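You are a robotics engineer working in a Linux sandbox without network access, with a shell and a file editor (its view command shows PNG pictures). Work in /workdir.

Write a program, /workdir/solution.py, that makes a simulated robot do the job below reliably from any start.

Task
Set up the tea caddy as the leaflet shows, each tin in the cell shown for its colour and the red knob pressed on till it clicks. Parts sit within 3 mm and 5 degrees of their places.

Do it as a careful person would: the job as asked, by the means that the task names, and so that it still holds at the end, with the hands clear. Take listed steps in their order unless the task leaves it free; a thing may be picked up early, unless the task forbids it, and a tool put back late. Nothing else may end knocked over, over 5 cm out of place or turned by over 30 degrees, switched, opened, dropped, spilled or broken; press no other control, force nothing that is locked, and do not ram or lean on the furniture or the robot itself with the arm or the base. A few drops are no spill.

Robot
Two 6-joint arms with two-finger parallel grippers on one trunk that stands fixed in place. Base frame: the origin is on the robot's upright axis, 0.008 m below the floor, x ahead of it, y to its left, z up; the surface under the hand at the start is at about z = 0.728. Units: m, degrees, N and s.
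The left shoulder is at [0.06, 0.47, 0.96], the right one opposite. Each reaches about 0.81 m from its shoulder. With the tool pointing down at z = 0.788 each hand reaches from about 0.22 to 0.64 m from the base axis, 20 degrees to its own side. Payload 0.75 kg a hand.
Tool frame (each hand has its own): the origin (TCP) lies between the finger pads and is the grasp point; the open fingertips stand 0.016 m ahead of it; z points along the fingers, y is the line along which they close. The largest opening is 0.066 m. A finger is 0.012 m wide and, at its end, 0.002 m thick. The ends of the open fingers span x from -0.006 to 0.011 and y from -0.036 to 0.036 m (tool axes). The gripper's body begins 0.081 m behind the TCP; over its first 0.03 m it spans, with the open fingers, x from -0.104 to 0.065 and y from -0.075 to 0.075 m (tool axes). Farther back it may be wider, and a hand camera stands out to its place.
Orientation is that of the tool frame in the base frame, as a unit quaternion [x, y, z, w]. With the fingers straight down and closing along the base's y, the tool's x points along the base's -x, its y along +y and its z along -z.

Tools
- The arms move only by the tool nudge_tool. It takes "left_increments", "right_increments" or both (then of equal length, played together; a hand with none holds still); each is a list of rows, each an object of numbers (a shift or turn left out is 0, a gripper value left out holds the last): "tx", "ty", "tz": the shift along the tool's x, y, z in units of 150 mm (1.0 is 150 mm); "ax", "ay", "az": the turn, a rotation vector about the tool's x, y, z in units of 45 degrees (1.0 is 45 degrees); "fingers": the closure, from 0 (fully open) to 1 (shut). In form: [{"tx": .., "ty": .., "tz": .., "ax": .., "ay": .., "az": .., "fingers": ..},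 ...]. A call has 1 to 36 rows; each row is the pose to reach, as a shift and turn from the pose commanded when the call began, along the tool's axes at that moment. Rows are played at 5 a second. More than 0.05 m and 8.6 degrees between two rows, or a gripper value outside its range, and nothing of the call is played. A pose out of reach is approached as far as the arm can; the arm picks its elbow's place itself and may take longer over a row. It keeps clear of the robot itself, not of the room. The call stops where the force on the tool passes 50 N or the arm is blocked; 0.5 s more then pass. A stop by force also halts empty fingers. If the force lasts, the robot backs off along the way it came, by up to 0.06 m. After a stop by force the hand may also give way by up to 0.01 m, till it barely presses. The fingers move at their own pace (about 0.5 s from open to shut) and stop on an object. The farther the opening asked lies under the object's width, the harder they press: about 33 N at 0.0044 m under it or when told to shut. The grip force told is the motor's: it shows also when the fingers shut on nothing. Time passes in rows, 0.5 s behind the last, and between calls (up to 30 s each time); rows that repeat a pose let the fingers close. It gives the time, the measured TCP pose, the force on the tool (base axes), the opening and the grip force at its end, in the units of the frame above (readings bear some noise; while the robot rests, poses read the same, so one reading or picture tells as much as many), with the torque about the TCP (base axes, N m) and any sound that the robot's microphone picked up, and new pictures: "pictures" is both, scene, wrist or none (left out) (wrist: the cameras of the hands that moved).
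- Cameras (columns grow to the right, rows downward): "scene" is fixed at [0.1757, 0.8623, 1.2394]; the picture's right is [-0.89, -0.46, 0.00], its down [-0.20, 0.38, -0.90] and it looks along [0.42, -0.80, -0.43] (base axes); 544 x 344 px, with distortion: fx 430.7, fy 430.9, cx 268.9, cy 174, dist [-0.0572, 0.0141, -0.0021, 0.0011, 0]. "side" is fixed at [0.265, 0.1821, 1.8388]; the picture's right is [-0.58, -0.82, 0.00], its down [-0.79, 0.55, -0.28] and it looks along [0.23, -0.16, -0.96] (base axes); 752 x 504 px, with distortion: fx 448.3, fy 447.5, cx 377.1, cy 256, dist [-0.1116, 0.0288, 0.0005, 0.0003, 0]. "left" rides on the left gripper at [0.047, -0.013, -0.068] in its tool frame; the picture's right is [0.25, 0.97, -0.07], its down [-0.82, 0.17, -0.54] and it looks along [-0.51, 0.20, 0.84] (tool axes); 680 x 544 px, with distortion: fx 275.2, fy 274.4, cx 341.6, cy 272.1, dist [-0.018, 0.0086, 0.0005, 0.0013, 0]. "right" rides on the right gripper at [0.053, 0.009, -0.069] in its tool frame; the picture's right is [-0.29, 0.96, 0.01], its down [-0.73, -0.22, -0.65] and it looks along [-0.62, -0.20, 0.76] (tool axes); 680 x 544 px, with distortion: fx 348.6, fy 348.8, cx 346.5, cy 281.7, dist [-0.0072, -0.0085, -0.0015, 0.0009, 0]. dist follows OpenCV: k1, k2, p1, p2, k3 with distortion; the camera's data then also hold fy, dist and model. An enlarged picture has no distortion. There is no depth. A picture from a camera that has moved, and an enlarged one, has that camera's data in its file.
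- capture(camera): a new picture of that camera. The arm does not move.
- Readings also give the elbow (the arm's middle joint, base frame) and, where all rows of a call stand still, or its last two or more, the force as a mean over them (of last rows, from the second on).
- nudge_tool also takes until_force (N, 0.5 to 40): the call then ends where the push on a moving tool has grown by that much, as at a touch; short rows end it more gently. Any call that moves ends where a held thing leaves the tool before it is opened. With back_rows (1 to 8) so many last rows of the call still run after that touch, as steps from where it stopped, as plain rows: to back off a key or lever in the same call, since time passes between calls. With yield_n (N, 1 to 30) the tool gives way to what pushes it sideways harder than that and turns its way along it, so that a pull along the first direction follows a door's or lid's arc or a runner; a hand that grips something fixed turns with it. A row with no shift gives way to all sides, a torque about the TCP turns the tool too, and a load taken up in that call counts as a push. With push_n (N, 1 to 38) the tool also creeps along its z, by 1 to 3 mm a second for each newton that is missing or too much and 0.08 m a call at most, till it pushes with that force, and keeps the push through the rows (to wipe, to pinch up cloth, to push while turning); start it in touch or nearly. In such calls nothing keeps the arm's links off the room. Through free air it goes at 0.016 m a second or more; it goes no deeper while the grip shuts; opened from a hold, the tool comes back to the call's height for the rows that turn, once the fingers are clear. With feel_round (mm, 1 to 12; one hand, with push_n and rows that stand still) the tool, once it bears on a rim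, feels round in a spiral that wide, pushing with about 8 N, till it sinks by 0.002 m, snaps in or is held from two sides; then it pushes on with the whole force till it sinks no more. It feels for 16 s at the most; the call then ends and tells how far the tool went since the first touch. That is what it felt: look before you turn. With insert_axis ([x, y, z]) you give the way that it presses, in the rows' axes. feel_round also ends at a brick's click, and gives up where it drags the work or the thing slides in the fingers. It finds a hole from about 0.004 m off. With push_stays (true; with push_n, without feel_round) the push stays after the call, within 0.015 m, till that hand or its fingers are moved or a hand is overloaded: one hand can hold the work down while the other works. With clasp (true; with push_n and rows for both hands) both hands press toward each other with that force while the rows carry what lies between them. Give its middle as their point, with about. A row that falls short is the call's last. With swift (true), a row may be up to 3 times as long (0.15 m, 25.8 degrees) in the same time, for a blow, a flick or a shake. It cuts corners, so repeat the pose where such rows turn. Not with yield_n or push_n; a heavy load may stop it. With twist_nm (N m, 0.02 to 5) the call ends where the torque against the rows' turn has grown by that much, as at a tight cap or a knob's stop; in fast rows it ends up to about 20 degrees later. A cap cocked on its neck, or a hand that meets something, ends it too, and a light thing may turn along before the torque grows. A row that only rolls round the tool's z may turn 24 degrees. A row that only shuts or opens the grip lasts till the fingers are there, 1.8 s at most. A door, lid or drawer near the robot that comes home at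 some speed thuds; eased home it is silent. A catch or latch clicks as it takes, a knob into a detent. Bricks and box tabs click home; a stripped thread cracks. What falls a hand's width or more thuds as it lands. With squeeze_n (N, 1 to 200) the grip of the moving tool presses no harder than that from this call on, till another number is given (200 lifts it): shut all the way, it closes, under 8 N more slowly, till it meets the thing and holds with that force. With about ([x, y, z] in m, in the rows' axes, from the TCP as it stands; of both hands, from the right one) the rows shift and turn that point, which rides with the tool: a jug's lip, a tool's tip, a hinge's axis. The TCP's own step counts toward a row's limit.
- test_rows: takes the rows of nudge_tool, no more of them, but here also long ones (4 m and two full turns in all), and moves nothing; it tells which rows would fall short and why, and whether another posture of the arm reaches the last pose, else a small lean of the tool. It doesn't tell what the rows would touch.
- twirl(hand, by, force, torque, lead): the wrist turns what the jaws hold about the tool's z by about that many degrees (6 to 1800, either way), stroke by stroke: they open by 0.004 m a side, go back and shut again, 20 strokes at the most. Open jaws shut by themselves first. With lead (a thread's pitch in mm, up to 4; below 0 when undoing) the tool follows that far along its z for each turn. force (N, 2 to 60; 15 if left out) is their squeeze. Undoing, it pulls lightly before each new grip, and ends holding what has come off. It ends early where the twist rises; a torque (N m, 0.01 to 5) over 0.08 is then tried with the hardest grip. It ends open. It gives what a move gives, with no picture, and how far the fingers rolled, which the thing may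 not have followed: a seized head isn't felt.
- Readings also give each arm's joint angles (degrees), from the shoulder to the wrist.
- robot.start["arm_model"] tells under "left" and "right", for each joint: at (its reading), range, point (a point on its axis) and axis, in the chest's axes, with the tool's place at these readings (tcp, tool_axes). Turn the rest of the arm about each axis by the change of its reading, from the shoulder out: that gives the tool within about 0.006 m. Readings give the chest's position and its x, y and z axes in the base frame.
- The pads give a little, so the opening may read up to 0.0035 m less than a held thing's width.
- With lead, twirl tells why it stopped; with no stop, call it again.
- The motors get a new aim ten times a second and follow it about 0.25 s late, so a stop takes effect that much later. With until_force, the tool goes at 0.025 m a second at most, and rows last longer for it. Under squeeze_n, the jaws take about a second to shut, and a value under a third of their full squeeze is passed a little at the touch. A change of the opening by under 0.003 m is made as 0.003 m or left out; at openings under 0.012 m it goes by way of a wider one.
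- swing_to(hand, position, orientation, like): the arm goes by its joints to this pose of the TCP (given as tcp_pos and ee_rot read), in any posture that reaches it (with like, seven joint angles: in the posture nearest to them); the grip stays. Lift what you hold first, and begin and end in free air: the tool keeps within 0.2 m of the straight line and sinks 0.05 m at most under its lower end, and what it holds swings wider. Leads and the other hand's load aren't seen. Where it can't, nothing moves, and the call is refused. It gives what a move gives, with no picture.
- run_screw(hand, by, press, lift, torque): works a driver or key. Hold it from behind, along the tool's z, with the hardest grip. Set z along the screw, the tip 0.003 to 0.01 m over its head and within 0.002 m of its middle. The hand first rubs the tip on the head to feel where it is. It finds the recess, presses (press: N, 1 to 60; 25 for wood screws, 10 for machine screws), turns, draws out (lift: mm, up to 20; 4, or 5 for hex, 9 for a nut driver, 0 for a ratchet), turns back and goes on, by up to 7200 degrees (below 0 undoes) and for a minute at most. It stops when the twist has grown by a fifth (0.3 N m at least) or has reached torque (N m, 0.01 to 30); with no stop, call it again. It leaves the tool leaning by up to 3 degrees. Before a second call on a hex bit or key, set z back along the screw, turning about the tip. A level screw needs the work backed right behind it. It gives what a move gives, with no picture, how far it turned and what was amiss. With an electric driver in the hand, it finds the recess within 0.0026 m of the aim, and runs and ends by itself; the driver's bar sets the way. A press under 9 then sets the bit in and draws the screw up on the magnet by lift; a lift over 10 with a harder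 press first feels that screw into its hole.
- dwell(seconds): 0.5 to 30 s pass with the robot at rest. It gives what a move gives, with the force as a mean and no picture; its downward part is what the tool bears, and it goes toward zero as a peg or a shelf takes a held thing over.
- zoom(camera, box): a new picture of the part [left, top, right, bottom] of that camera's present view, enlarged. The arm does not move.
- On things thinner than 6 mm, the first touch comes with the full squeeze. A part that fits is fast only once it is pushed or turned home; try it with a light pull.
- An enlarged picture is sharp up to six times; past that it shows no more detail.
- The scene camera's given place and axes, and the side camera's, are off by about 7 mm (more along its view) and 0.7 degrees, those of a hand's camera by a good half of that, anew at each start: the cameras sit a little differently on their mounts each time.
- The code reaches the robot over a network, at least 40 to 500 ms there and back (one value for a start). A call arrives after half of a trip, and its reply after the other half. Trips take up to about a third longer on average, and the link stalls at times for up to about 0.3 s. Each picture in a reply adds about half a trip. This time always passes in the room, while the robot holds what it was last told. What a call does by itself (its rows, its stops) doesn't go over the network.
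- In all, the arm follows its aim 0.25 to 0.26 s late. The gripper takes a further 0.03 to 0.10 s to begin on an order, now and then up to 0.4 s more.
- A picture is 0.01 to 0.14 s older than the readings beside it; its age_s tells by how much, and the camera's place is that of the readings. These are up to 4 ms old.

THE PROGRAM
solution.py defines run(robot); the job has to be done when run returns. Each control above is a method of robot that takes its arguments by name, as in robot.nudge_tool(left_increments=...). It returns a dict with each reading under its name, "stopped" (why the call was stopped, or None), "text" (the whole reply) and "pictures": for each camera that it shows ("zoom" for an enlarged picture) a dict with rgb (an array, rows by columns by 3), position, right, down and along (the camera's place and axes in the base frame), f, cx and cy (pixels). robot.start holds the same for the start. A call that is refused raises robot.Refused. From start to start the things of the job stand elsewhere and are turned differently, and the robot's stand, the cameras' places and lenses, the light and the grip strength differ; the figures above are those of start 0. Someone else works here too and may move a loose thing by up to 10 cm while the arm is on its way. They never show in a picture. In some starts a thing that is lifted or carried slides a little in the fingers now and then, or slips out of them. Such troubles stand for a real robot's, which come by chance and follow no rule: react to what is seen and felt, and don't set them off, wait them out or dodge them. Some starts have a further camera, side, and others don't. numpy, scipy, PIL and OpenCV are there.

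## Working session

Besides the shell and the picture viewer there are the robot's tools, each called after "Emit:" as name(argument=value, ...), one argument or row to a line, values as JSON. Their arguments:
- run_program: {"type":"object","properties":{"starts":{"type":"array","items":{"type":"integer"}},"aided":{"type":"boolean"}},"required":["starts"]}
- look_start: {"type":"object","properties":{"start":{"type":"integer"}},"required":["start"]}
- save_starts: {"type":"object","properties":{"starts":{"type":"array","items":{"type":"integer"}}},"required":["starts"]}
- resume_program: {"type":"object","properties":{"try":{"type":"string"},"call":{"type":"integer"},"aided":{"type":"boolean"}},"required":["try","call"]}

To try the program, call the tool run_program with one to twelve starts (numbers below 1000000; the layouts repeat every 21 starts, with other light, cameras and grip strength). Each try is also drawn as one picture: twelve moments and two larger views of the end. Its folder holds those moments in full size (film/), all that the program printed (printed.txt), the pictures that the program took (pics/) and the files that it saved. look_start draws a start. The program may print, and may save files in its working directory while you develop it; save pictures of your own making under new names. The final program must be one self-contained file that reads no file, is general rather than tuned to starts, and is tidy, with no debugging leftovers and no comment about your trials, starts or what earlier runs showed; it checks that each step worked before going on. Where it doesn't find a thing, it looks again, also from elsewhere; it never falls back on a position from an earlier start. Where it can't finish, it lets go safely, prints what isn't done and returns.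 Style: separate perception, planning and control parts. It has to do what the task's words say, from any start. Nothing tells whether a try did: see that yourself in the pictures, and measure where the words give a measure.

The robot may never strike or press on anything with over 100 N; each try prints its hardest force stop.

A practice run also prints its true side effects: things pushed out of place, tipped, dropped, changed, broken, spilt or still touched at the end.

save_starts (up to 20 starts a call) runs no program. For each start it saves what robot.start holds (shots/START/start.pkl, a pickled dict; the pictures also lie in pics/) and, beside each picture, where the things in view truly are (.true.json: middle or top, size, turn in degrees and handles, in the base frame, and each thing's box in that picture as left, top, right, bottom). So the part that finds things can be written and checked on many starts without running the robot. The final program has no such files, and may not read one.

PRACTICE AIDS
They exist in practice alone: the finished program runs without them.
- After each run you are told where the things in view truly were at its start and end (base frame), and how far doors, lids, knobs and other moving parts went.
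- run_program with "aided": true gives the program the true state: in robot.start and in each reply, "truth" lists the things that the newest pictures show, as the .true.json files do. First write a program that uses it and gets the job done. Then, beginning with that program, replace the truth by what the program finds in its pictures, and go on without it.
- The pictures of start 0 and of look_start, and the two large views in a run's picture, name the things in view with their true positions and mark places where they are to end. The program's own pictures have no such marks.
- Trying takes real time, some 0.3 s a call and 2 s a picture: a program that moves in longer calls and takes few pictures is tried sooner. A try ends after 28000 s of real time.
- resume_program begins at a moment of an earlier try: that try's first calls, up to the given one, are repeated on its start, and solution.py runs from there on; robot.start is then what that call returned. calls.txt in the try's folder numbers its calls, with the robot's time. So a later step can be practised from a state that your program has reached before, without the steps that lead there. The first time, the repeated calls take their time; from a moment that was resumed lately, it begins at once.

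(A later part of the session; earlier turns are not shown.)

Emit:
run_program(
  starts=[10,16,18,2,4,7,11,13],
  aided=true,
)

```text
start 10: the program ran to its end; ended at 1156 s after 829 calls; force stops 0; side effects: none; picture: runs/031_start10/film.png
truly, at the start (base frame, m): tea caddy middle [0.558, 0.011, 0.8], turned -119.0 degrees; short divider middle [0.395, 0.334, 0.752], turned -83.0 degrees; short divider middle [0.434, 0.339, 0.752], turned -83.0 degrees; short divider middle [0.472, 0.344, 0.752], turned -83.0 degrees; long divider middle [0.511, 0.349, 0.752], turned -83.0 degrees; tea menu card middle [0.55, 0.354, 0.787], turned -83.0 degrees; assam tea tin middle [0.67, -0.401, 0.765], turned -102.0 degrees; green tea tin middle [0.499, -0.416, 0.765], turned -111.0 degrees; chamomile tea tin middle [0.515, -0.206, 0.765], turned -66.0 degrees; mint tea tin middle [0.392, -0.436, 0.765], turned -91.0 degrees; rooibos tea tin middle [0.341, -0.201, 0.765], turned -129.0 degrees; berry tea tin middle [0.509, -0.309, 0.765], turned -57.0 degrees; jasmine tea tin middle [0.656, -0.235, 0.765], turned -112.0 degrees; chai tea tin middle [0.601, -0.322, 0.765], turned -68.0 degrees; caddy handle middle [0.412, 0.067, 0.746], turned 164.0 degrees; handle knob middle [0.423, -0.188, 0.733], turned -114.0 degrees
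truly, at the end (base frame, m): tea caddy middle [0.274, 0.02, 0.8], turned -90.0 degrees; short divider middle [0.269, -0.044, 0.752], turned 0.0 degrees; short divider middle [0.268, 0.02, 0.752], turned 0.0 degrees; short divider middle [0.268, 0.084, 0.752], turned 0.0 degrees; long divider middle [0.268, 0.02, 0.752], turned 90.0 degrees; tea menu card middle [0.342, 0.02, 0.808], turned -90.0 degrees; assam tea tin middle [0.237, 0.115, 0.772], turned -42.0 degrees; green tea tin middle [0.237, 0.052, 0.772], turned -62.0 degrees; chamomile tea tin middle [0.237, -0.011, 0.772], turned -51.0 degrees; mint tea tin middle [0.237, -0.076, 0.772], turned -136.0 degrees; rooibos tea tin middle [0.3, 0.117, 0.772], turned -173.0 degrees; berry tea tin middle [0.299, 0.052, 0.772], turned 135.0 degrees; jasmine tea tin middle [0.301, -0.01, 0.772], turned -81.0 degrees; chai tea tin middle [0.3, -0.076, 0.772], turned -173.0 degrees; caddy handle middle [0.268, 0.017, 0.854], turned 180.0 degrees; handle knob middle [0.268, 0.175, 0.854], turned 180.0 degrees
DONE 825 JUDGE n=16 worst white tin 2.1 tinbelief 0.9

start 16: the program ran to its end; ended at 156 s after 100 calls; force stops 0; side effects: tea short0 is still touched; picture: runs/031_start16/film.png
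truly, at the start (base frame, m): tea caddy middle [0.585, -0.062, 0.791], turned -90.0 degrees; short divider middle [0.463, 0.266, 0.745], turned -64.0 degrees; short divider middle [0.497, 0.283, 0.745], turned -64.0 degrees; short divider middle [0.531, 0.299, 0.745], turned -64.0 degrees; long divider middle [0.565, 0.316, 0.745], turned -64.0 degrees; tea menu card middle [0.599, 0.332, 0.779], turned -64.0 degrees; assam tea tin middle [0.646, -0.398, 0.757], turned -117.0 degrees; green tea tin middle [0.582, -0.486, 0.757], turned -105.0 degrees; chamomile tea tin middle [0.587, -0.285, 0.757], turned -49.0 degrees; mint tea tin middle [0.49, -0.381, 0.757], turned -105.0 degrees; rooibos tea tin middle [0.709, -0.152, 0.757], turned -83.0 degrees; berry tea tin middle [0.412, -0.367, 0.757], turned -34.0 degrees; jasmine tea tin middle [0.33, -0.331, 0.757], turned -134.0 degrees; chai tea tin middle [0.387, -0.436, 0.757], turned -53.0 degrees; caddy handle middle [0.439, -0.052, 0.739], turned 1.0 degrees; handle knob middle [0.445, -0.286, 0.727], turned -79.0 degrees
truly, at the end (base frame, m): tea caddy middle [0.294, 0.022, 0.791], turned -90.0 degrees; short divider middle [0.287, -0.041, 0.813], turned 0.0 degrees; short divider middle [0.496, 0.282, 0.745], turned -64.0 degrees; short divider middle [0.53, 0.299, 0.745], turned -64.0 degrees; long divider middle [0.564, 0.316, 0.745], turned -64.0 degrees; tea menu card middle [0.598, 0.332, 0.779], turned -64.0 degrees; assam tea tin middle [0.646, -0.398, 0.757], turned -117.0 degrees; green tea tin middle [0.582, -0.486, 0.757], turned -105.0 degrees; chamomile tea tin middle [0.587, -0.285, 0.757], turned -49.0 degrees; mint tea tin middle [0.49, -0.381, 0.757], turned -105.0 degrees; rooibos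 tea tin middle [0.709, -0.152, 0.757], turned -83.0 degrees; berry tea tin middle [0.412, -0.367, 0.757], turned -34.0 degrees; jasmine tea tin middle [0.33, -0.331, 0.757], turned -134.0 degrees; chai tea tin middle [0.387, -0.436, 0.757], turned -53.0 degrees; caddy handle middle [0.439, -0.052, 0.739], turned 1.0 degrees; handle knob middle [0.445, -0.286, 0.727], turned -79.0 degrees
75 a pose was out of reach. play<follow<travel<watch<post_wa| 77 a pose was out of reach. play<follow<travel<hover<fetch<s| 79 a pose was out of reach. play<follow<travel<hover<fetch<s| 81 a pose was out of reach. play<follow<travel<hover<fetch<s| 83 a pose was out of reach. play<follow<travel<hover<fetch<s| 85 a pose was out of reach. play<follow<travel<hover<fetch<s| 87 a pose was out of reach. play<follow<travel<hover<fetch<s| 89 a pose was out of reach. play<follow<travel<hover<fetch<s| 91 a pose was out of reach. play<follow<travel<hover<fetch<s| 93 a pose was out of reach. play<follow<travel<hover<fetch<s| GAVE UP JUDGE n=1 worst caddy 0.0

start 18: the program ran to its end; ended at 579 s after 427 calls; force stops 0; side effects: none; picture: runs/031_start18/film.png
truly, at the start (base frame, m): tea caddy middle [0.575, 0.031, 0.793], turned -91.0 degrees; short divider middle [0.505, 0.352, 0.744], turned -85.0 degrees; short divider middle [0.544, 0.356, 0.744], turned -85.0 degrees; short divider middle [0.584, 0.359, 0.744], turned -85.0 degrees; long divider middle [0.624, 0.357, 0.744], turned -86.0 degrees; tea menu card middle [0.664, 0.365, 0.78], turned -85.0 degrees; assam tea tin middle [0.682, -0.363, 0.757], turned -132.0 degrees; green tea tin middle [0.437, -0.389, 0.757], turned -142.0 degrees; chamomile tea tin middle [0.709, -0.188, 0.757], turned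 -34.0 degrees; mint tea tin middle [0.634, -0.217, 0.757], turned -97.0 degrees; rooibos tea tin middle [0.51, -0.365, 0.757], turned -86.0 degrees; berry tea tin middle [0.496, -0.253, 0.757], turned -66.0 degrees; jasmine tea tin middle [0.335, -0.244, 0.757], turned -120.0 degrees; chai tea tin middle [0.611, -0.333, 0.757], turned -72.0 degrees; caddy handle middle [0.424, 0.015, 0.738], turned -173.0 degrees; handle knob middle [0.306, -0.024, 0.725], turned -73.0 degrees
truly, at the end (base frame, m): tea caddy middle [0.281, 0.017, 0.793], turned -90.0 degrees; short divider middle [0.276, -0.047, 0.744], turned -180.0 degrees; short divider middle [0.275, 0.017, 0.744], turned 0.0 degrees; short divider middle [0.275, 0.082, 0.744], turned -180.0 degrees; long divider middle [0.276, 0.018, 0.744], turned -89.0 degrees; tea menu card middle [0.538, 0.267, 0.717], turned -82.0 degrees; assam tea tin middle [0.682, -0.363, 0.757], turned -132.0 degrees; green tea tin middle [0.437, -0.389, 0.757], turned -142.0 degrees; chamomile tea tin middle [0.709, -0.188, 0.757], turned -34.0 degrees; mint tea tin middle [0.634, -0.217, 0.757], turned -97.0 degrees; rooibos tea tin middle [0.51, -0.365, 0.757], turned -86.0 degrees; berry tea tin middle [0.496, -0.253, 0.757], turned -66.0 degrees; jasmine tea tin middle [0.335, -0.244, 0.757], turned -120.0 degrees; chai tea tin middle [0.611, -0.333, 0.757], turned -72.0 degrees; caddy handle middle [0.424, 0.015, 0.738], turned -173.0 degrees; handle knob middle [0.292, -0.181, 0.725], turned -43.0 degrees
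358 DROP play<follow<travel<hover<fetch<s| 365 no grip for the card. plan_lift<plan_plate<slot_in| 372 no grip for the card. plan_lift<plan_plate<slot_in| 379 no grip for the card. plan_lift<plan_plate<slot_in| 386 no grip for the card. plan_lift<plan_plate<slot_in| 393 no grip for the card. plan_lift<plan_plate<slot_in| 400 no grip for the card. plan_lift<plan_plate<slot_in| 407 no grip for the card. plan_lift<plan_plate<slot_in| 414 no grip for the card. plan_lift<plan_plate<slot_in| 421 no grip for the card. plan_lift<plan_plate<slot_in| GAVE UP JUDGE n=5 worst long divider 0.8

start 2: the program ran to its end; ended at 1136 s after 733 calls; force stops 0; side effects: none; picture: runs/031_start2/film.png
truly, at the start (base frame, m): tea caddy middle [0.6, 0.033, 0.803], turned -107.0 degrees; short divider middle [0.471, 0.421, 0.753], turned -105.0 degrees; short divider middle [0.511, 0.411, 0.753], turned -105.0 degrees; short divider middle [0.55, 0.4, 0.753], turned -105.0 degrees; long divider middle [0.589, 0.389, 0.753], turned -105.0 degrees; tea menu card middle [0.628, 0.378, 0.789], turned -105.0 degrees; assam tea tin middle [0.53, -0.171, 0.766], turned -107.0 degrees; green tea tin middle [0.571, -0.383, 0.766], turned -109.0 degrees; chamomile tea tin middle [0.439, -0.347, 0.766], turned -49.0 degrees; mint tea tin middle [0.726, -0.233, 0.766], turned -131.0 degrees; rooibos tea tin middle [0.747, -0.349, 0.766], turned -117.0 degrees; berry tea tin middle [0.631, -0.163, 0.766], turned -63.0 degrees; jasmine tea tin middle [0.437, -0.26, 0.766], turned -119.0 degrees; chai tea tin middle [0.557, -0.261, 0.766], turned -82.0 degrees; caddy handle middle [0.446, 0.045, 0.747], turned 176.0 degrees; handle knob middle [0.414, -0.19,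 0.733], turned -103.0 degrees
truly, at the end (base frame, m): tea caddy middle [0.299, 0.02, 0.802], turned -91.0 degrees; short divider middle [0.292, -0.046, 0.753], turned -1.0 degrees; short divider middle [0.293, 0.02, 0.753], turned 179.0 degrees; short divider middle [0.294, 0.086, 0.753], turned 179.0 degrees; long divider middle [0.294, 0.019, 0.753], turned -91.0 degrees; tea menu card middle [0.37, 0.019, 0.812], turned -90.0 degrees; assam tea tin middle [0.263, 0.12, 0.774], turned -78.0 degrees; green tea tin middle [0.26, 0.053, 0.774], turned 84.0 degrees; chamomile tea tin middle [0.26, -0.013, 0.774], turned -19.0 degrees; mint tea tin middle [0.726, -0.233, 0.766], turned -131.0 degrees; rooibos tea tin middle [0.328, 0.118, 0.774], turned -76.0 degrees; berry tea tin middle [0.325, 0.053, 0.774], turned -63.0 degrees; jasmine tea tin middle [0.327, -0.014, 0.774], turned -119.0 degrees; chai tea tin middle [0.325, -0.08, 0.774], turned 158.0 degrees; caddy handle middle [0.446, 0.045, 0.747], turned 176.0 degrees; handle knob middle [0.414, -0.19, 0.733], turned -103.0 degrees
268  orange tin unseen. track<reach_for<pick<fetch<lower| 281  orange tin unseen. track<reach_for<pick<fetch<lower| 294  orange tin unseen. track<reach_for<pick<fetch<lower| 309  orange tin unseen. track<reach_for<pick<fetch<lower| 322  orange tin unseen. track<reach_for<pick<fetch<lower| 361  orange tin unseen. track<leave_seated<lower_tin<sta| 523 DROP play<follow<travel<hover<fetch<l| 599  teal tin unseen. track<reach_for<pick<fetch<park<| 612  teal tin unseen. track<reach_for<pick<fetch<park<| 625  teal tin unseen. track<reach_for<pick<fetch<park<| 640  teal tin unseen. track<reach_for<pick<fetch<park<| 655  teal tin unseen. track<reach_for<pick<fetch<park<| 667  teal tin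 unseen. track<reach_for<pick<fetch<park<| 682  teal tin unseen. track<reach_for<pick<fetch<park<| 697  teal tin unseen. track<reach_for<pick<fetch<park<| 711  teal tin unseen. track<reach_for<pick<fetch<park<| 726  teal tin unseen. track<reach_for<pick<fetch<park<| GAVE UP JUDGE n=13 worst purple tin 1.9 tinbelief 0.9

start 4: the program ran to its end; ended at 482 s after 304 calls; force stops 0; side effects: none; picture: runs/031_start4/film.png
truly, at the start (base frame, m): tea caddy middle [0.621, 0.12, 0.812], turned -84.0 degrees; short divider middle [0.428, 0.393, 0.761], turned -72.0 degrees; short divider middle [0.467, 0.406, 0.761], turned -72.0 degrees; short divider middle [0.507, 0.419, 0.761], turned -72.0 degrees; long divider middle [0.547, 0.432, 0.761], turned -72.0 degrees; tea menu card middle [0.587, 0.445, 0.799], turned -72.0 degrees; assam tea tin middle [0.576, -0.214, 0.774], turned -131.0 degrees; green tea tin middle [0.718, -0.124, 0.774], turned -73.0 degrees; chamomile tea tin middle [0.652, -0.342, 0.774], turned -43.0 degrees; mint tea tin middle [0.612, -0.104, 0.774], turned -100.0 degrees; rooibos tea tin middle [0.672, -0.252, 0.774], turned -87.0 degrees; berry tea tin middle [0.494, -0.327, 0.774], turned -74.0 degrees; jasmine tea tin middle [0.423, -0.168, 0.774], turned -101.0 degrees; chai tea tin middle [0.751, -0.238, 0.774], turned -110.0 degrees; caddy handle middle [0.478, 0.102, 0.755], turned -1.0 degrees; handle knob middle [0.366, 0.022, 0.741], turned -112.0 degrees
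truly, at the end (base frame, m): tea caddy middle [0.311, 0.017, 0.825], turned -88.0 degrees; short divider middle [0.383, 0.255, 0.753], turned -178.0 degrees; short divider middle [0.467, 0.406, 0.761], turned -72.0 degrees; short divider middle [0.507, 0.419, 0.761], turned -72.0 degrees; long divider middle [0.547, 0.432, 0.761], turned -72.0 degrees; tea menu card middle [0.587, 0.445, 0.799], turned -72.0 degrees; assam tea tin middle [0.576, -0.214, 0.774], turned -131.0 degrees; green tea tin middle [0.718, -0.124, 0.774], turned -73.0 degrees; chamomile tea tin middle [0.652, -0.342, 0.774], turned -43.0 degrees; mint tea tin middle [0.612, -0.104, 0.774], turned -100.0 degrees; rooibos tea tin middle [0.672, -0.252, 0.774], turned -87.0 degrees; berry tea tin middle [0.494, -0.327, 0.774], turned -74.0 degrees; jasmine tea tin middle [0.439, -0.201, 0.774], turned -116.0 degrees; chai tea tin middle [0.751, -0.238, 0.774], turned -110.0 degrees; caddy handle middle [0.478, 0.102, 0.755], turned -1.0 degrees; handle knob middle [0.378, 0.023, 0.741], turned -111.0 degrees
189  caddy unseen. track<track_held<align<insert<sl| 200  caddy unseen. track<track_held<align<insert<sl| 211  caddy unseen. track<track_held<align<insert<sl| 222  caddy unseen. track<track_held<align<insert<sl| 233  caddy unseen. track<track_held<align<insert<sl| 244  caddy unseen. track<track_held<align<insert<sl| 256  caddy unseen. track<track_held<align<insert<sl| 267  caddy unseen. track<track_held<align<insert<sl| 278  caddy unseen. track<track_held<align<insert<sl| 289  caddy unseen. track<track_held<align<insert<sl| GAVE UP JUDGE n=1 worst caddy 0.0

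start 7: the program ran to its end; ended at 1097 s after 740 calls; force stops 0; side effects: none; picture: runs/031_start7/film.png
truly, at the start (base frame, m): tea caddy middle [0.582, 0.062, 0.786], turned -76.0 degrees; short divider middle [0.405, 0.376, 0.741], turned -101.0 degrees; short divider middle [0.441, 0.369, 0.741], turned -101.0 degrees; short divider middle [0.477, 0.358, 0.741], turned -102.0 degrees; long divider middle [0.514, 0.354, 0.741], turned -101.0 degrees; tea menu card middle [0.55, 0.347, 0.774], turned -101.0 degrees; assam tea tin middle [0.546, -0.196, 0.752], turned -123.0 degrees; green tea tin middle [0.58, -0.391, 0.752], turned -59.0 degrees; chamomile tea tin middle [0.682, -0.277, 0.752], turned -85.0 degrees; mint tea tin middle [0.638, -0.408, 0.752], turned -60.0 degrees; rooibos tea tin middle [0.585, -0.303, 0.752], turned -97.0 degrees; berry tea tin middle [0.365, -0.263, 0.752], turned -41.0 degrees; jasmine tea tin middle [0.633, -0.198, 0.752], turned -125.0 degrees; chai tea tin middle [0.493, -0.287, 0.752], turned -93.0 degrees; caddy handle middle [0.405, 0.023, 0.735], turned 176.0 degrees; handle knob middle [0.428, -0.155, 0.723], turned -73.0 degrees
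truly, at the end (base frame, m): tea caddy middle [0.275, 0.025, 0.786], turned -89.0 degrees; short divider middle [0.271, -0.036, 0.741], turned -179.0 degrees; short divider middle [0.27, 0.025, 0.741], turned 1.0 degrees; short divider middle [0.269, 0.085, 0.741], turned -179.0 degrees; long divider middle [0.27, 0.025, 0.741], turned -89.0 degrees; tea menu card middle [0.339, 0.024, 0.794], turned -89.0 degrees; assam tea tin middle [0.239, 0.114, 0.76], turned -32.0 degrees; green tea tin middle [0.24, 0.055, 0.76], turned -28.0 degrees; chamomile tea tin middle [0.238, -0.007, 0.76], turned -24.0 degrees; mint tea tin middle [0.239, -0.067, 0.76], turned -104.0 degrees; rooibos tea tin middle [0.298, 0.114, 0.76], turned -52.0 degrees; berry tea tin middle [0.298, 0.055, 0.76], turned -6.0 degrees; jasmine tea tin middle [0.301, -0.006, 0.76], turned -103.0 degrees; chai tea tin middle [0.301, -0.065, 0.76], turned 147.0 degrees; caddy handle middle [0.27, 0.021, 0.837], turned -179.0 degrees; handle knob middle [0.269, 0.172, 0.837], turned -179.0 degrees
327 DROP play<follow<move_by<withdraw<fet| 480  teal tin lies another way round. size_up<reach_for<pick<fetch<par| 655 DROP play<follow<travel<hover<fetch<f| DONE 736 JUDGE n=16 worst yellow tin 2.4 tinbelief 1.2

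start 11: the program ran to its end; ended at 796 s after 494 calls; force stops 0; side effects: none; picture: runs/031_start11/film.png
truly, at the start (base frame, m): tea caddy middle [0.617, 0.07, 0.802], turned -84.0 degrees; short divider middle [0.451, 0.394, 0.751], turned -63.0 degrees; short divider middle [0.488, 0.413, 0.751], turned -63.0 degrees; short divider middle [0.526, 0.433, 0.751], turned -63.0 degrees; long divider middle [0.564, 0.452, 0.751], turned -63.0 degrees; tea menu card middle [0.601, 0.472, 0.788], turned -63.0 degrees; assam tea tin middle [0.447, -0.298, 0.764], turned -131.0 degrees; green tea tin middle [0.653, -0.339, 0.764], turned -111.0 degrees; chamomile tea tin middle [0.753, -0.227, 0.764], turned -58.0 degrees; mint tea tin middle [0.379, -0.19, 0.764], turned -98.0 degrees; rooibos tea tin middle [0.585, -0.221, 0.764], turned -52.0 degrees; berry tea tin middle [0.693, -0.133, 0.764], turned -88.0 degrees; jasmine tea tin middle [0.662, -0.246, 0.764], turned -100.0 degrees; chai tea tin middle [0.544, -0.128, 0.764], turned -79.0 degrees; caddy handle middle [0.43, 0.054, 0.744], turned -159.0 degrees; handle knob middle [0.464, -0.196, 0.73], turned -116.0 degrees
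truly, at the end (base frame, m): tea caddy middle [0.279, 0.017, 0.802], turned -91.0 degrees; short divider middle [0.272, -0.051, 0.751], turned 179.0 degrees; short divider middle [0.273, 0.017, 0.751], turned -1.0 degrees; short divider middle [0.275, 0.086, 0.751], turned 179.0 degrees; long divider middle [0.273, 0.017, 0.751], turned -91.0 degrees; tea menu card middle [0.354, 0.016, 0.812], turned -91.0 degrees; assam tea tin middle [0.447, -0.298, 0.764], turned -131.0 degrees; green tea tin middle [0.653, -0.339, 0.764], turned -111.0 degrees; chamomile tea tin middle [0.753, -0.227, 0.764], turned -58.0 degrees; mint tea tin middle [0.336, -0.225, 0.764], turned -98.0 degrees; rooibos tea tin middle [0.309, 0.121, 0.772], turned -37.0 degrees; berry tea tin middle [0.693, -0.133, 0.764], turned -88.0 degrees; jasmine tea tin middle [0.662, -0.246, 0.764], turned -100.0 degrees; chai tea tin middle [0.544, -0.128, 0.764], turned -79.0 degrees; caddy handle middle [0.43, 0.054, 0.744], turned -159.0 degrees; handle knob middle [0.464, -0.196, 0.73], turned -116.0 degrees
96 DROP play<follow<move_by<withdraw<fet| 363  purple tin unseen. track<reach_for<pick<fetch<lower| 376  purple tin unseen. track<reach_for<pick<fetch<lower| 389  purple tin unseen. track<reach_for<pick<fetch<lower| 401  purple tin unseen. track<reach_for<pick<fetch<lower| 417  purple tin unseen. track<reach_for<pick<fetch<lower| 432  purple tin unseen. track<reach_for<pick<fetch<park<| 445  purple tin unseen. track<reach_for<pick<fetch<lower| 459  purple tin unseen. track<reach_for<pick<fetch<lower| 472  purple tin unseen. track<reach_for<pick<fetch<lower| 487  purple tin unseen. track<reach_for<pick<fetch<lower| GAVE UP JUDGE n=7 worst orange tin 1.8 tinbelief 1.2

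start 13: the program ran to its end; ended at 1071 s after 699 calls; force stops 0; side effects: none; picture: runs/031_start13/film.png
truly, at the start (base frame, m): tea caddy middle [0.585, -0.05, 0.79], turned -116.0 degrees; short divider middle [0.475, 0.318, 0.741], turned -104.0 degrees; short divider middle [0.514, 0.308, 0.741], turned -104.0 degrees; short divider middle [0.553, 0.299, 0.741], turned -104.0 degrees; long divider middle [0.592, 0.289, 0.741], turned -104.0 degrees; tea menu card middle [0.631, 0.279, 0.776], turned -104.0 degrees; assam tea tin middle [0.52, -0.409, 0.753], turned -142.0 degrees; green tea tin middle [0.703, -0.281, 0.753], turned -81.0 degrees; chamomile tea tin middle [0.344, -0.242, 0.753], turned -92.0 degrees; mint tea tin middle [0.636, -0.251, 0.753], turned -83.0 degrees; rooibos tea tin middle [0.537, -0.326, 0.753], turned -81.0 degrees; berry tea tin middle [0.396, -0.426, 0.753], turned -92.0 degrees; jasmine tea tin middle [0.596, -0.451, 0.753], turned -107.0 degrees; chai tea tin middle [0.698, -0.354, 0.753], turned -107.0 degrees; caddy handle middle [0.452, 0.005, 0.735], turned 165.0 degrees; handle knob middle [0.543, -0.263, 0.721], turned -74.0 degrees
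truly, at the end (base frame, m): tea caddy middle [0.296, 0.022, 0.79], turned -91.0 degrees; short divider middle [0.29, -0.043, 0.741], turned 179.0 degrees; short divider middle [0.291, 0.022, 0.741], turned -1.0 degrees; short divider middle [0.291, 0.088, 0.741], turned -1.0 degrees; long divider middle [0.29, 0.023, 0.741], turned 89.0 degrees; tea menu card middle [0.369, 0.022, 0.799], turned -91.0 degrees; assam tea tin middle [0.26, 0.121, 0.761], turned -98.0 degrees; green tea tin middle [0.259, 0.056, 0.761], turned 53.0 degrees; chamomile tea tin middle [0.258, -0.011, 0.761], turned -93.0 degrees; mint tea tin middle [0.257, -0.074, 0.761], turned -161.0 degrees; rooibos tea tin middle [0.324, 0.121, 0.761], turned -19.0 degrees; berry tea tin middle [0.324, 0.054, 0.761], turned 106.0 degrees; jasmine tea tin middle [0.323, -0.01, 0.761], turned -78.0 degrees; chai tea tin middle [0.322, -0.076, 0.761], turned 117.0 degrees; caddy handle middle [0.29, 0.019, 0.845], turned 179.0 degrees; handle knob middle [0.292, 0.183, 0.845], turned -1.0 degrees
37  caddy unseen. track<size_up<reach_for<carry<br| DONE 695 JUDGE n=16 worst card 2.4 tinbelief 1.3
```

```bash
cd /workdir && cat dev/s.sh; bash dev/s.sh 031_start16 66 80 | cut -c1-330; echo; bash dev/s.sh 031_start4 30 125 | grep -v '   \. \|settle' | cut -c1-220
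```

```text
awk -v a=$2 -v b=$3 '$1>=a && $1<=b' /workdir/runs/$1/log.txt | cut -c1-${4:-200} | sed 's/| hand.*//; s/over \[[^]]*\]//; s/^\([0-9]*\) [0-9]*s/\1/; s/  */ /g; s/-0\.0/0/g; s/ 0\.0/ 0/g'
66 . travel l 27 [482.7 223.7 805.9] w 13.1 F [0.0 0.3 0.3]
67 fit size_up | short divider 56 0.80 [0.3 -0.5 0.1 0.2 0 0.2] 
67 settle 0 [2.1 1.0 1.1] [-0.2 -0.1 -0.3]
68 . settle l 8 [480.2 224.4 763.9] w 13.1 F [-0.8 0.5 1.8]
69 . settle l 2 [479.6 222.8 764.0] w 13.1 F [-3.6 2.1 1.6]
69 settle 2 [-0.8 0.2 -0.8] [0.2 0 0.1]
70 fit reach_for | short divider 56 0.82 [0.1 0 -0.1 0.1 0 -0.1] 
70 settle 0 [-0.8 0.1 -0.4] [0.1 0 -0.1]
70 TAKE left short divider
71 . grip l 2 [481.0 222.0 765.3] w 3.6 F [-4.0 3.2 0.6]
72 . move_by l 6 [479.8 221.7 801.7] w 3.6 F [0.3 0.3 -0.9]
73 . travel l 15 [327.8 -44.4 831.0] w 3.6 F [-3.8 6.5 -0.2]
73 WATCH right
74 !! ['right hand out of reach, approached as far as the arm can: row 4 (row 4: the arm would meet the other arm; short by 008 m and 8.0 degrees)'] [0.3324, 0426, 0.8295] [0.2714, -0.1133, 
75 PRINT 75 Trouble: a pose was out of reach. play<follow<travel<watch<post_wa
75 RECOVER short divider
75 SLOT_IN short divider
76 !! ['left hand out of reach, approached as far as the arm can: row 1 (row 1: the arm would meet the other arm; short by 009 m and 1.0 degrees)'] [0.3324, 0426, 0.8295] [0.2714, -0.1133, 0
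77 PRINT 77 Trouble: a pose was out of reach. play<follow<travel<hover<fetch<s
77 RECOVER short divider
77 SLOT_IN short divider
78 !! ['left hand out of reach, approached as far as the arm can: row 1 (row 1: the arm would meet the other arm; short by 022 m and 2.0 degrees)'] [0.3324, 0426, 0.8295] [0.2714, -0.1133, 0
79 PRINT 79 Trouble: a pose was out of reach. play<follow<travel<hover<fetch<s
79 RECOVER short divider
79 SLOT_IN short divider
80 !! ['left hand out of reach, approached as far as the arm can: row 1 (row 1: the arm would meet the other arm; short by 022 m and 2.0 degrees)'] [0.3324, 0426, 0.8295] [0.2714, -0.1133, 0

30 . travel r 13 [312.4 -178.3 1145.5] w 66.0 F [-0.2 0.7 -2.9]
32 . travel r 7 [359.2 -250.6 1039.9] w 48.0 F [2.7 1.7 1.0]
34 . travel r 6 [342.0 -331.9 1055.3] w 48.0 F [-3.2 -1.0 -1.4]
34 found rack [502.4 424.5 727.9] [0 0 -71.5]
34 found rod [475.3 -66.9 754.9] [-69.1 69.4 69.1]
34 found red tin [577.9 -209.8 730.2] [0.0 0 0]
34 found orange tin [674.6 -245.7 729.9] [0 0 0]
34 found yellow tin [656.5 -336.1 729.9] [0 0 0]
34 found green tin [719.4 -116.6 729.3] [0 0 0]
34 found teal tin [613.0 -99.0 729.5] [0.0 0 0]
34 found purple tin [497.4 -323.1 730.0] [0 0 0]
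34 found white tin [425.5 -165.9 730.2] [0.0 0 0]
34 found black tin [753.4 -230.6 729.1] [0.0 0 0]
34 found knob [365.2 24.2 729.6] [0 0 0]
34 found rod's rest [475.0 109.9 729.2] [0 0 89.7]
35 CHECKPOINT 1
35 PARK
36 . travel r 11 [424.0 -162.7 861.4] w 66.0 F [-2.5 -2.9 0.4]
37 fit size_up | white tin 63 0.83 [-0.8 0.3 0.4 0.1 0.1 0] 
40 fit reach_for | white tin 51 0.82 [0.2 -0.2 -0.1 0 0 0] 
40 TAKE right white tin
41 . grip r 2 [427.4 -164.9 814.9] w 48.4 F [-0.7 -1.0 3.6]
42 . move_by r 7 [427.6 -164.5 855.9] w 48.4 F [0.2 0.6 -2.9]
43 . travel r 4 [442.0 -198.4 857.2] w 48.4 F [4.4 3.2 -1.7]
44 fit track_held | white tin 54 0.83 [0.1 -0.1 0 -0.1 -0.1 0] 
46 . feed r 2 [444.0 -199.2 816.0] w 48.4 F [-3.5 -2.5 -0.2]
47 . feed r 3 [444.0 -199.8 814.9] w 48.4 F [2.4 0.6 9.4]
48 . feed r 2 [444.3 -199.8 814.8] w 48.4 F [1.8 0.5 5.9]
48 feed 3 [2.0 -0.9 3.2]
49 . ease r 2 [444.4 -199.6 814.8] w 48.4 F [0.2 0.5 0.6]
49 LET_GO right
50 . grip r 2 [444.4 -199.6 814.8] w 65.5 F [1.3 1.8 -1.3]
52 . move_by r 7 [445.6 -198.0 861.9] w 65.5 F [0.3 -0.2 -2.4]
53 fit park | white tin 61 0.79 [-0.4 0.2 0.7 0.1 0.1 0] 
53 PARK
54 . travel r 2 [446.2 -198.9 862.1] w 65.5 F [-1.4 -1.0 0.8]
55 fit size_up | white tin 66 0.84 [-0.2 -0.1 0.5 0.1 0.1 0] 
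57 fit reach_for | white tin 52 0.83 [0.0 0 0 0 0 0] 
58 TAKE right white tin
59 . grip r 2 [444.7 -198.4 816.1] w 48.4 F [2.9 3.3 0.7]
60 . move_by r 7 [445.1 -199.3 859.1] w 48.4 F [-0.6 0.1 -3.1]
61 . travel r 2 [445.5 -198.6 861.5] w 48.4 F [0.1 0.3 -2.9]
62 fit track_held | white tin 52 0.79 [0.2 -0.5 -0.3 -0.4 -0.1 0] 
64 . feed r 2 [442.1 -198.2 816.9] w 48.4 F [0.9 -1.1 4.0]
65 . feed r 2 [442.6 -197.8 816.8] w 48.4 F [-1.0 -0.2 5.3]
66 . feed r 2 [442.9 -197.9 816.4] w 48.4 F [2.0 1.4 4.3]
66 feed 3 [0 0.7 3.2]
67 . ease r 2 [442.6 -197.9 816.4] w 48.4 F [-0.9 -0.4 -0.6]
67 LET_GO right
68 . grip r 2 [442.6 -197.9 816.4] w 66.0 F [0.2 -0.9 -0.4]
70 . move_by r 7 [443.6 -197.1 860.9] w 66.0 F [0.8 -0.1 -1.6]
71 fit park | white tin 61 0.79 [-0.1 -0.5 0.6 0.1 0.1 0] 
71 PARK
72 . travel r 2 [443.5 -197.1 861.1] w 66.0 F [-1.9 -1.2 0.5]
73 fit size_up | white tin 63 0.81 [-0.3 0 0.4 0 0.1 0] 
75 fit reach_for | white tin 51 0.83 [0.0 -0.1 0 0 0 0] 
76 TAKE right white tin
77 . grip r 2 [443.6 -198.0 814.8] w 48.4 F [-2.9 -1.9 0]
78 . move_by r 7 [442.7 -199.2 859.1] w 48.4 F [-1.1 -0.1 -2.8]
79 . travel r 2 [444.3 -198.5 858.4] w 48.4 F [-3.3 -3.2 -0.7]
80 fit track_held | white tin 52 0.82 [0.6 0.1 -0.3 0 0 0] 
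82 . feed r 2 [442.7 -198.3 815.8] w 48.4 F [0.4 0.6 0.1]
83 . feed r 2 [443.2 -197.8 815.4] w 48.4 F [0.5 -0.6 6.0]
84 . feed r 2 [443.3 -197.8 815.4] w 48.4 F [-0.3 0.8 4.1]
84 feed 3 [0.3 0.6 3.3]
85 . ease r 2 [443.3 -197.8 815.3] w 48.4 F [1.4 0.3 0.3]
85 LET_GO right
86 . grip r 2 [443.5 -197.7 815.3] w 66.0 F [0.9 1.0 -0.2]
88 . move_by r 7 [443.9 -197.0 859.3] w 66.0 F [-0.4 -0.5 -1.0]
89 fit park | white tin 64 0.81 [-0.1 0.1 0.8 0.1 0.1 0] 
89 PARK
90 . travel r 2 [444.5 -196.8 861.3] w 66.0 F [0.8 1.4 -1.9]
91 fit size_up | white tin 63 0.79 [-0.1 -0.1 0.4 0.1 0 0] 
93 fit reach_for | white tin 53 0.83 [-0.1 -0.1 0 0 0 0] 
93 TAKE right white tin
94 . grip r 2 [442.4 -198.2 815.4] w 48.4 F [0.6 0.3 4.0]
95 . move_by r 7 [442.2 -198.2 858.9] w 48.4 F [0.2 0.7 -2.6]
96 . travel r 2 [442.4 -198.4 858.8] w 48.4 F [4.2 2.4 -1.5]
97 fit track_held | white tin 53 0.84 [0.1 0.4 -0.2 0.2 -0.1 0] 
99 . feed r 2 [442.4 -198.8 816.6] w 48.4 F [0.7 0.1 0.1]
100 . feed r 2 [442.5 -198.6 815.6] w 48.4 F [0.9 0.3 6.5]
101 . feed r 2 [442.2 -198.7 815.6] w 48.4 F [-0.5 -0.1 2.2]
101 feed 3 [0.2 0.2 3.1]
102 . ease r 2 [442.1 -198.8 815.5] w 48.4 F [1.3 0.9 -0.2]
102 LET_GO right
103 . grip r 2 [442.1 -198.8 815.5] w 66.0 F [0.9 0 -1.2]
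105 . move_by r 7 [442.1 -198.7 861.2] w 66.0 F [0.3 0 -1.8]
106 fit park | white tin 61 0.78 [0 0 0.6 0.1 0.1 0] 
106 PARK
107 . travel r 2 [442.8 -198.4 860.9] w 66.0 F [-3.0 -2.8 0.3]
108 fit size_up | white tin 63 0.81 [-0.1 0.1 0.5 0 0 0] 
110 fit reach_for | white tin 52 0.83 [0 0 0 0 0 0] 
111 TAKE right white tin
112 . grip r 2 [442.3 -198.8 815.4] w 48.4 F [1.0 1.2 0.3]
113 . move_by r 7 [442.8 -198.8 859.2] w 48.4 F [-0.4 0.5 -3.0]
114 . travel r 2 [441.9 -200.3 858.7] w 48.4 F [3.6 2.7 -1.1]
115 fit track_held | white tin 51 0.78 [-0.8 -0.1 -0.4 -0.2 0.1 0] 
117 . feed r 2 [442.5 -199.3 817.6] w 48.4 F [1.1 0.5 1.9]
118 . feed r 2 [442.7 -199.1 816.2] w 48.4 F [-1.6 -1.8 6.2]
119 . feed r 2 [442.7 -199.1 816.2] w 48.4 F [-1.4 -0.9 2.0]
119 feed 3 [0 -0.5 3.5]
120 . ease r 2 [442.5 -199.1 816.1] w 48.4 F [-1.3 -0.5 1.0]
120 LET_GO right
121 . grip r 2 [442.3 -199.3 816.2] w 66.0 F [-1.9 -0.9 -0.2]
123 . move_by r 7 [442.9 -198.5 860.1] w 66.0 F [-0.3 0.1 -1.8]
124 fit park | white tin 65 0.83 [-0.1 -0.2 0.8 0.1 0.1 0] 
124 PARK
125 . travel r 2 [442.5 -199.0 861.4] w 66.0 F [2.7 2.2 -1.7]
```

```bash
cd /workdir && grep -n '!!' runs/031_start16/log.txt | cut -c1-330 | head -3; grep -h 'would meet' runs/*/log.txt | sed -E 's/.*(would meet [a-z ]*).*/\1/' | sort | uniq -c; grep -l 'meet the other' runs/*/log.txt; bash dev/s.sh 031_start16 56 66; ls runs/031_start16 runs/031_start16/film | head -60; sed -n 72,78p runs/031_start16/calls.txt | cut -c1-300
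```

```text
90:74 142s !! ['right hand out of reach, approached as far as the arm can: row 4 (row 4: the arm would meet the other arm; short by 0.008 m and 8.0 degrees)'] [0.3324, -0.0426, 0.8295] [0.2714, -0.1133, 0.9005]
94:76 142s !! ['left hand out of reach, approached as far as the arm can: row 1 (row 1: the arm would meet the other arm; short by 0.009 m and 1.0 degrees)'] [0.3324, -0.0426, 0.8295] [0.2714, -0.1133, 0.9005]
98:78 144s !! ['left hand out of reach, approached as far as the arm can: row 1 (row 1: the arm would meet the other arm; short by 0.022 m and 2.0 degrees)'] [0.3324, -0.0426, 0.8295] [0.2714, -0.1133, 0.9005]
     11 would meet the other arm
      3 would meet the robot
runs/031_start16/log.txt
56 . carry l 4 [274.4 154.4 846.5] w 9.2 F [-0.8 -1.9 1.0]
56 . carry r 4 [285.3 -114.1 849.1] w 9.2 F [1.0 1.0 -1.4]
57 . carry l 4 [276.2 154.1 840.5] w 9.2 F [-2.5 3.8 8.0]
57 . carry r 5 [285.0 -114.6 841.6] w 9.2 F [0.4 -2.6 6.9]
57 LET_GO left
58 . grip l 2 [275.9 153.5 838.2] w 33.1 F [-0.1 1.8 0.4]
60 . move_by l 8 [248.8 154.9 886.8] w 33.1 F [0.3 0.1 -2.3]
60 LET_GO right
61 . grip r 2 [285.0 -113.5 839.8] w 33.1 F [0.2 -0.6 1.8]
63 . move_by r 8 [279.2 -114.6 893.0] w 33.1 F [0.2 -0.3 -2.7]
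65 fit carry | caddy 237 0.96 [-0.1 -0.1 0.2 0 0.1 -0.2] 
65 SLOT_IN short divider
66 . travel l 27 [482.7 223.7 805.9] w 13.1 F [0.0 0.3 0.3]
runs/031_start16:
calls.txt
ck_75.4_35.pkl
film
film.png
fit_0037.jpg
fit_0040.jpg
fit_0042.jpg
fit_0048.jpg
fit_0065.jpg
fit_0067.jpg
fit_0070.jpg
log.txt
pics
printed.txt
shots.pkl
solution.py
world.pkl

runs/031_start16/film:
00_0s.png
01_12s.png
02_23s.png
03_36s.png
04_46s.png
05_75s.png
06_90s.png
07_103s.png
08_117s.png
09_136s.png
10_152s.png
11_156s.png
72 135.8 s nudge_tool
73 139.7 s nudge_tool
74 141.5 s nudge_tool
75 142.5 s nudge_tool
76 143.5 s nudge_tool
77 144.5 s nudge_tool
78 145.5 s nudge_tool
```

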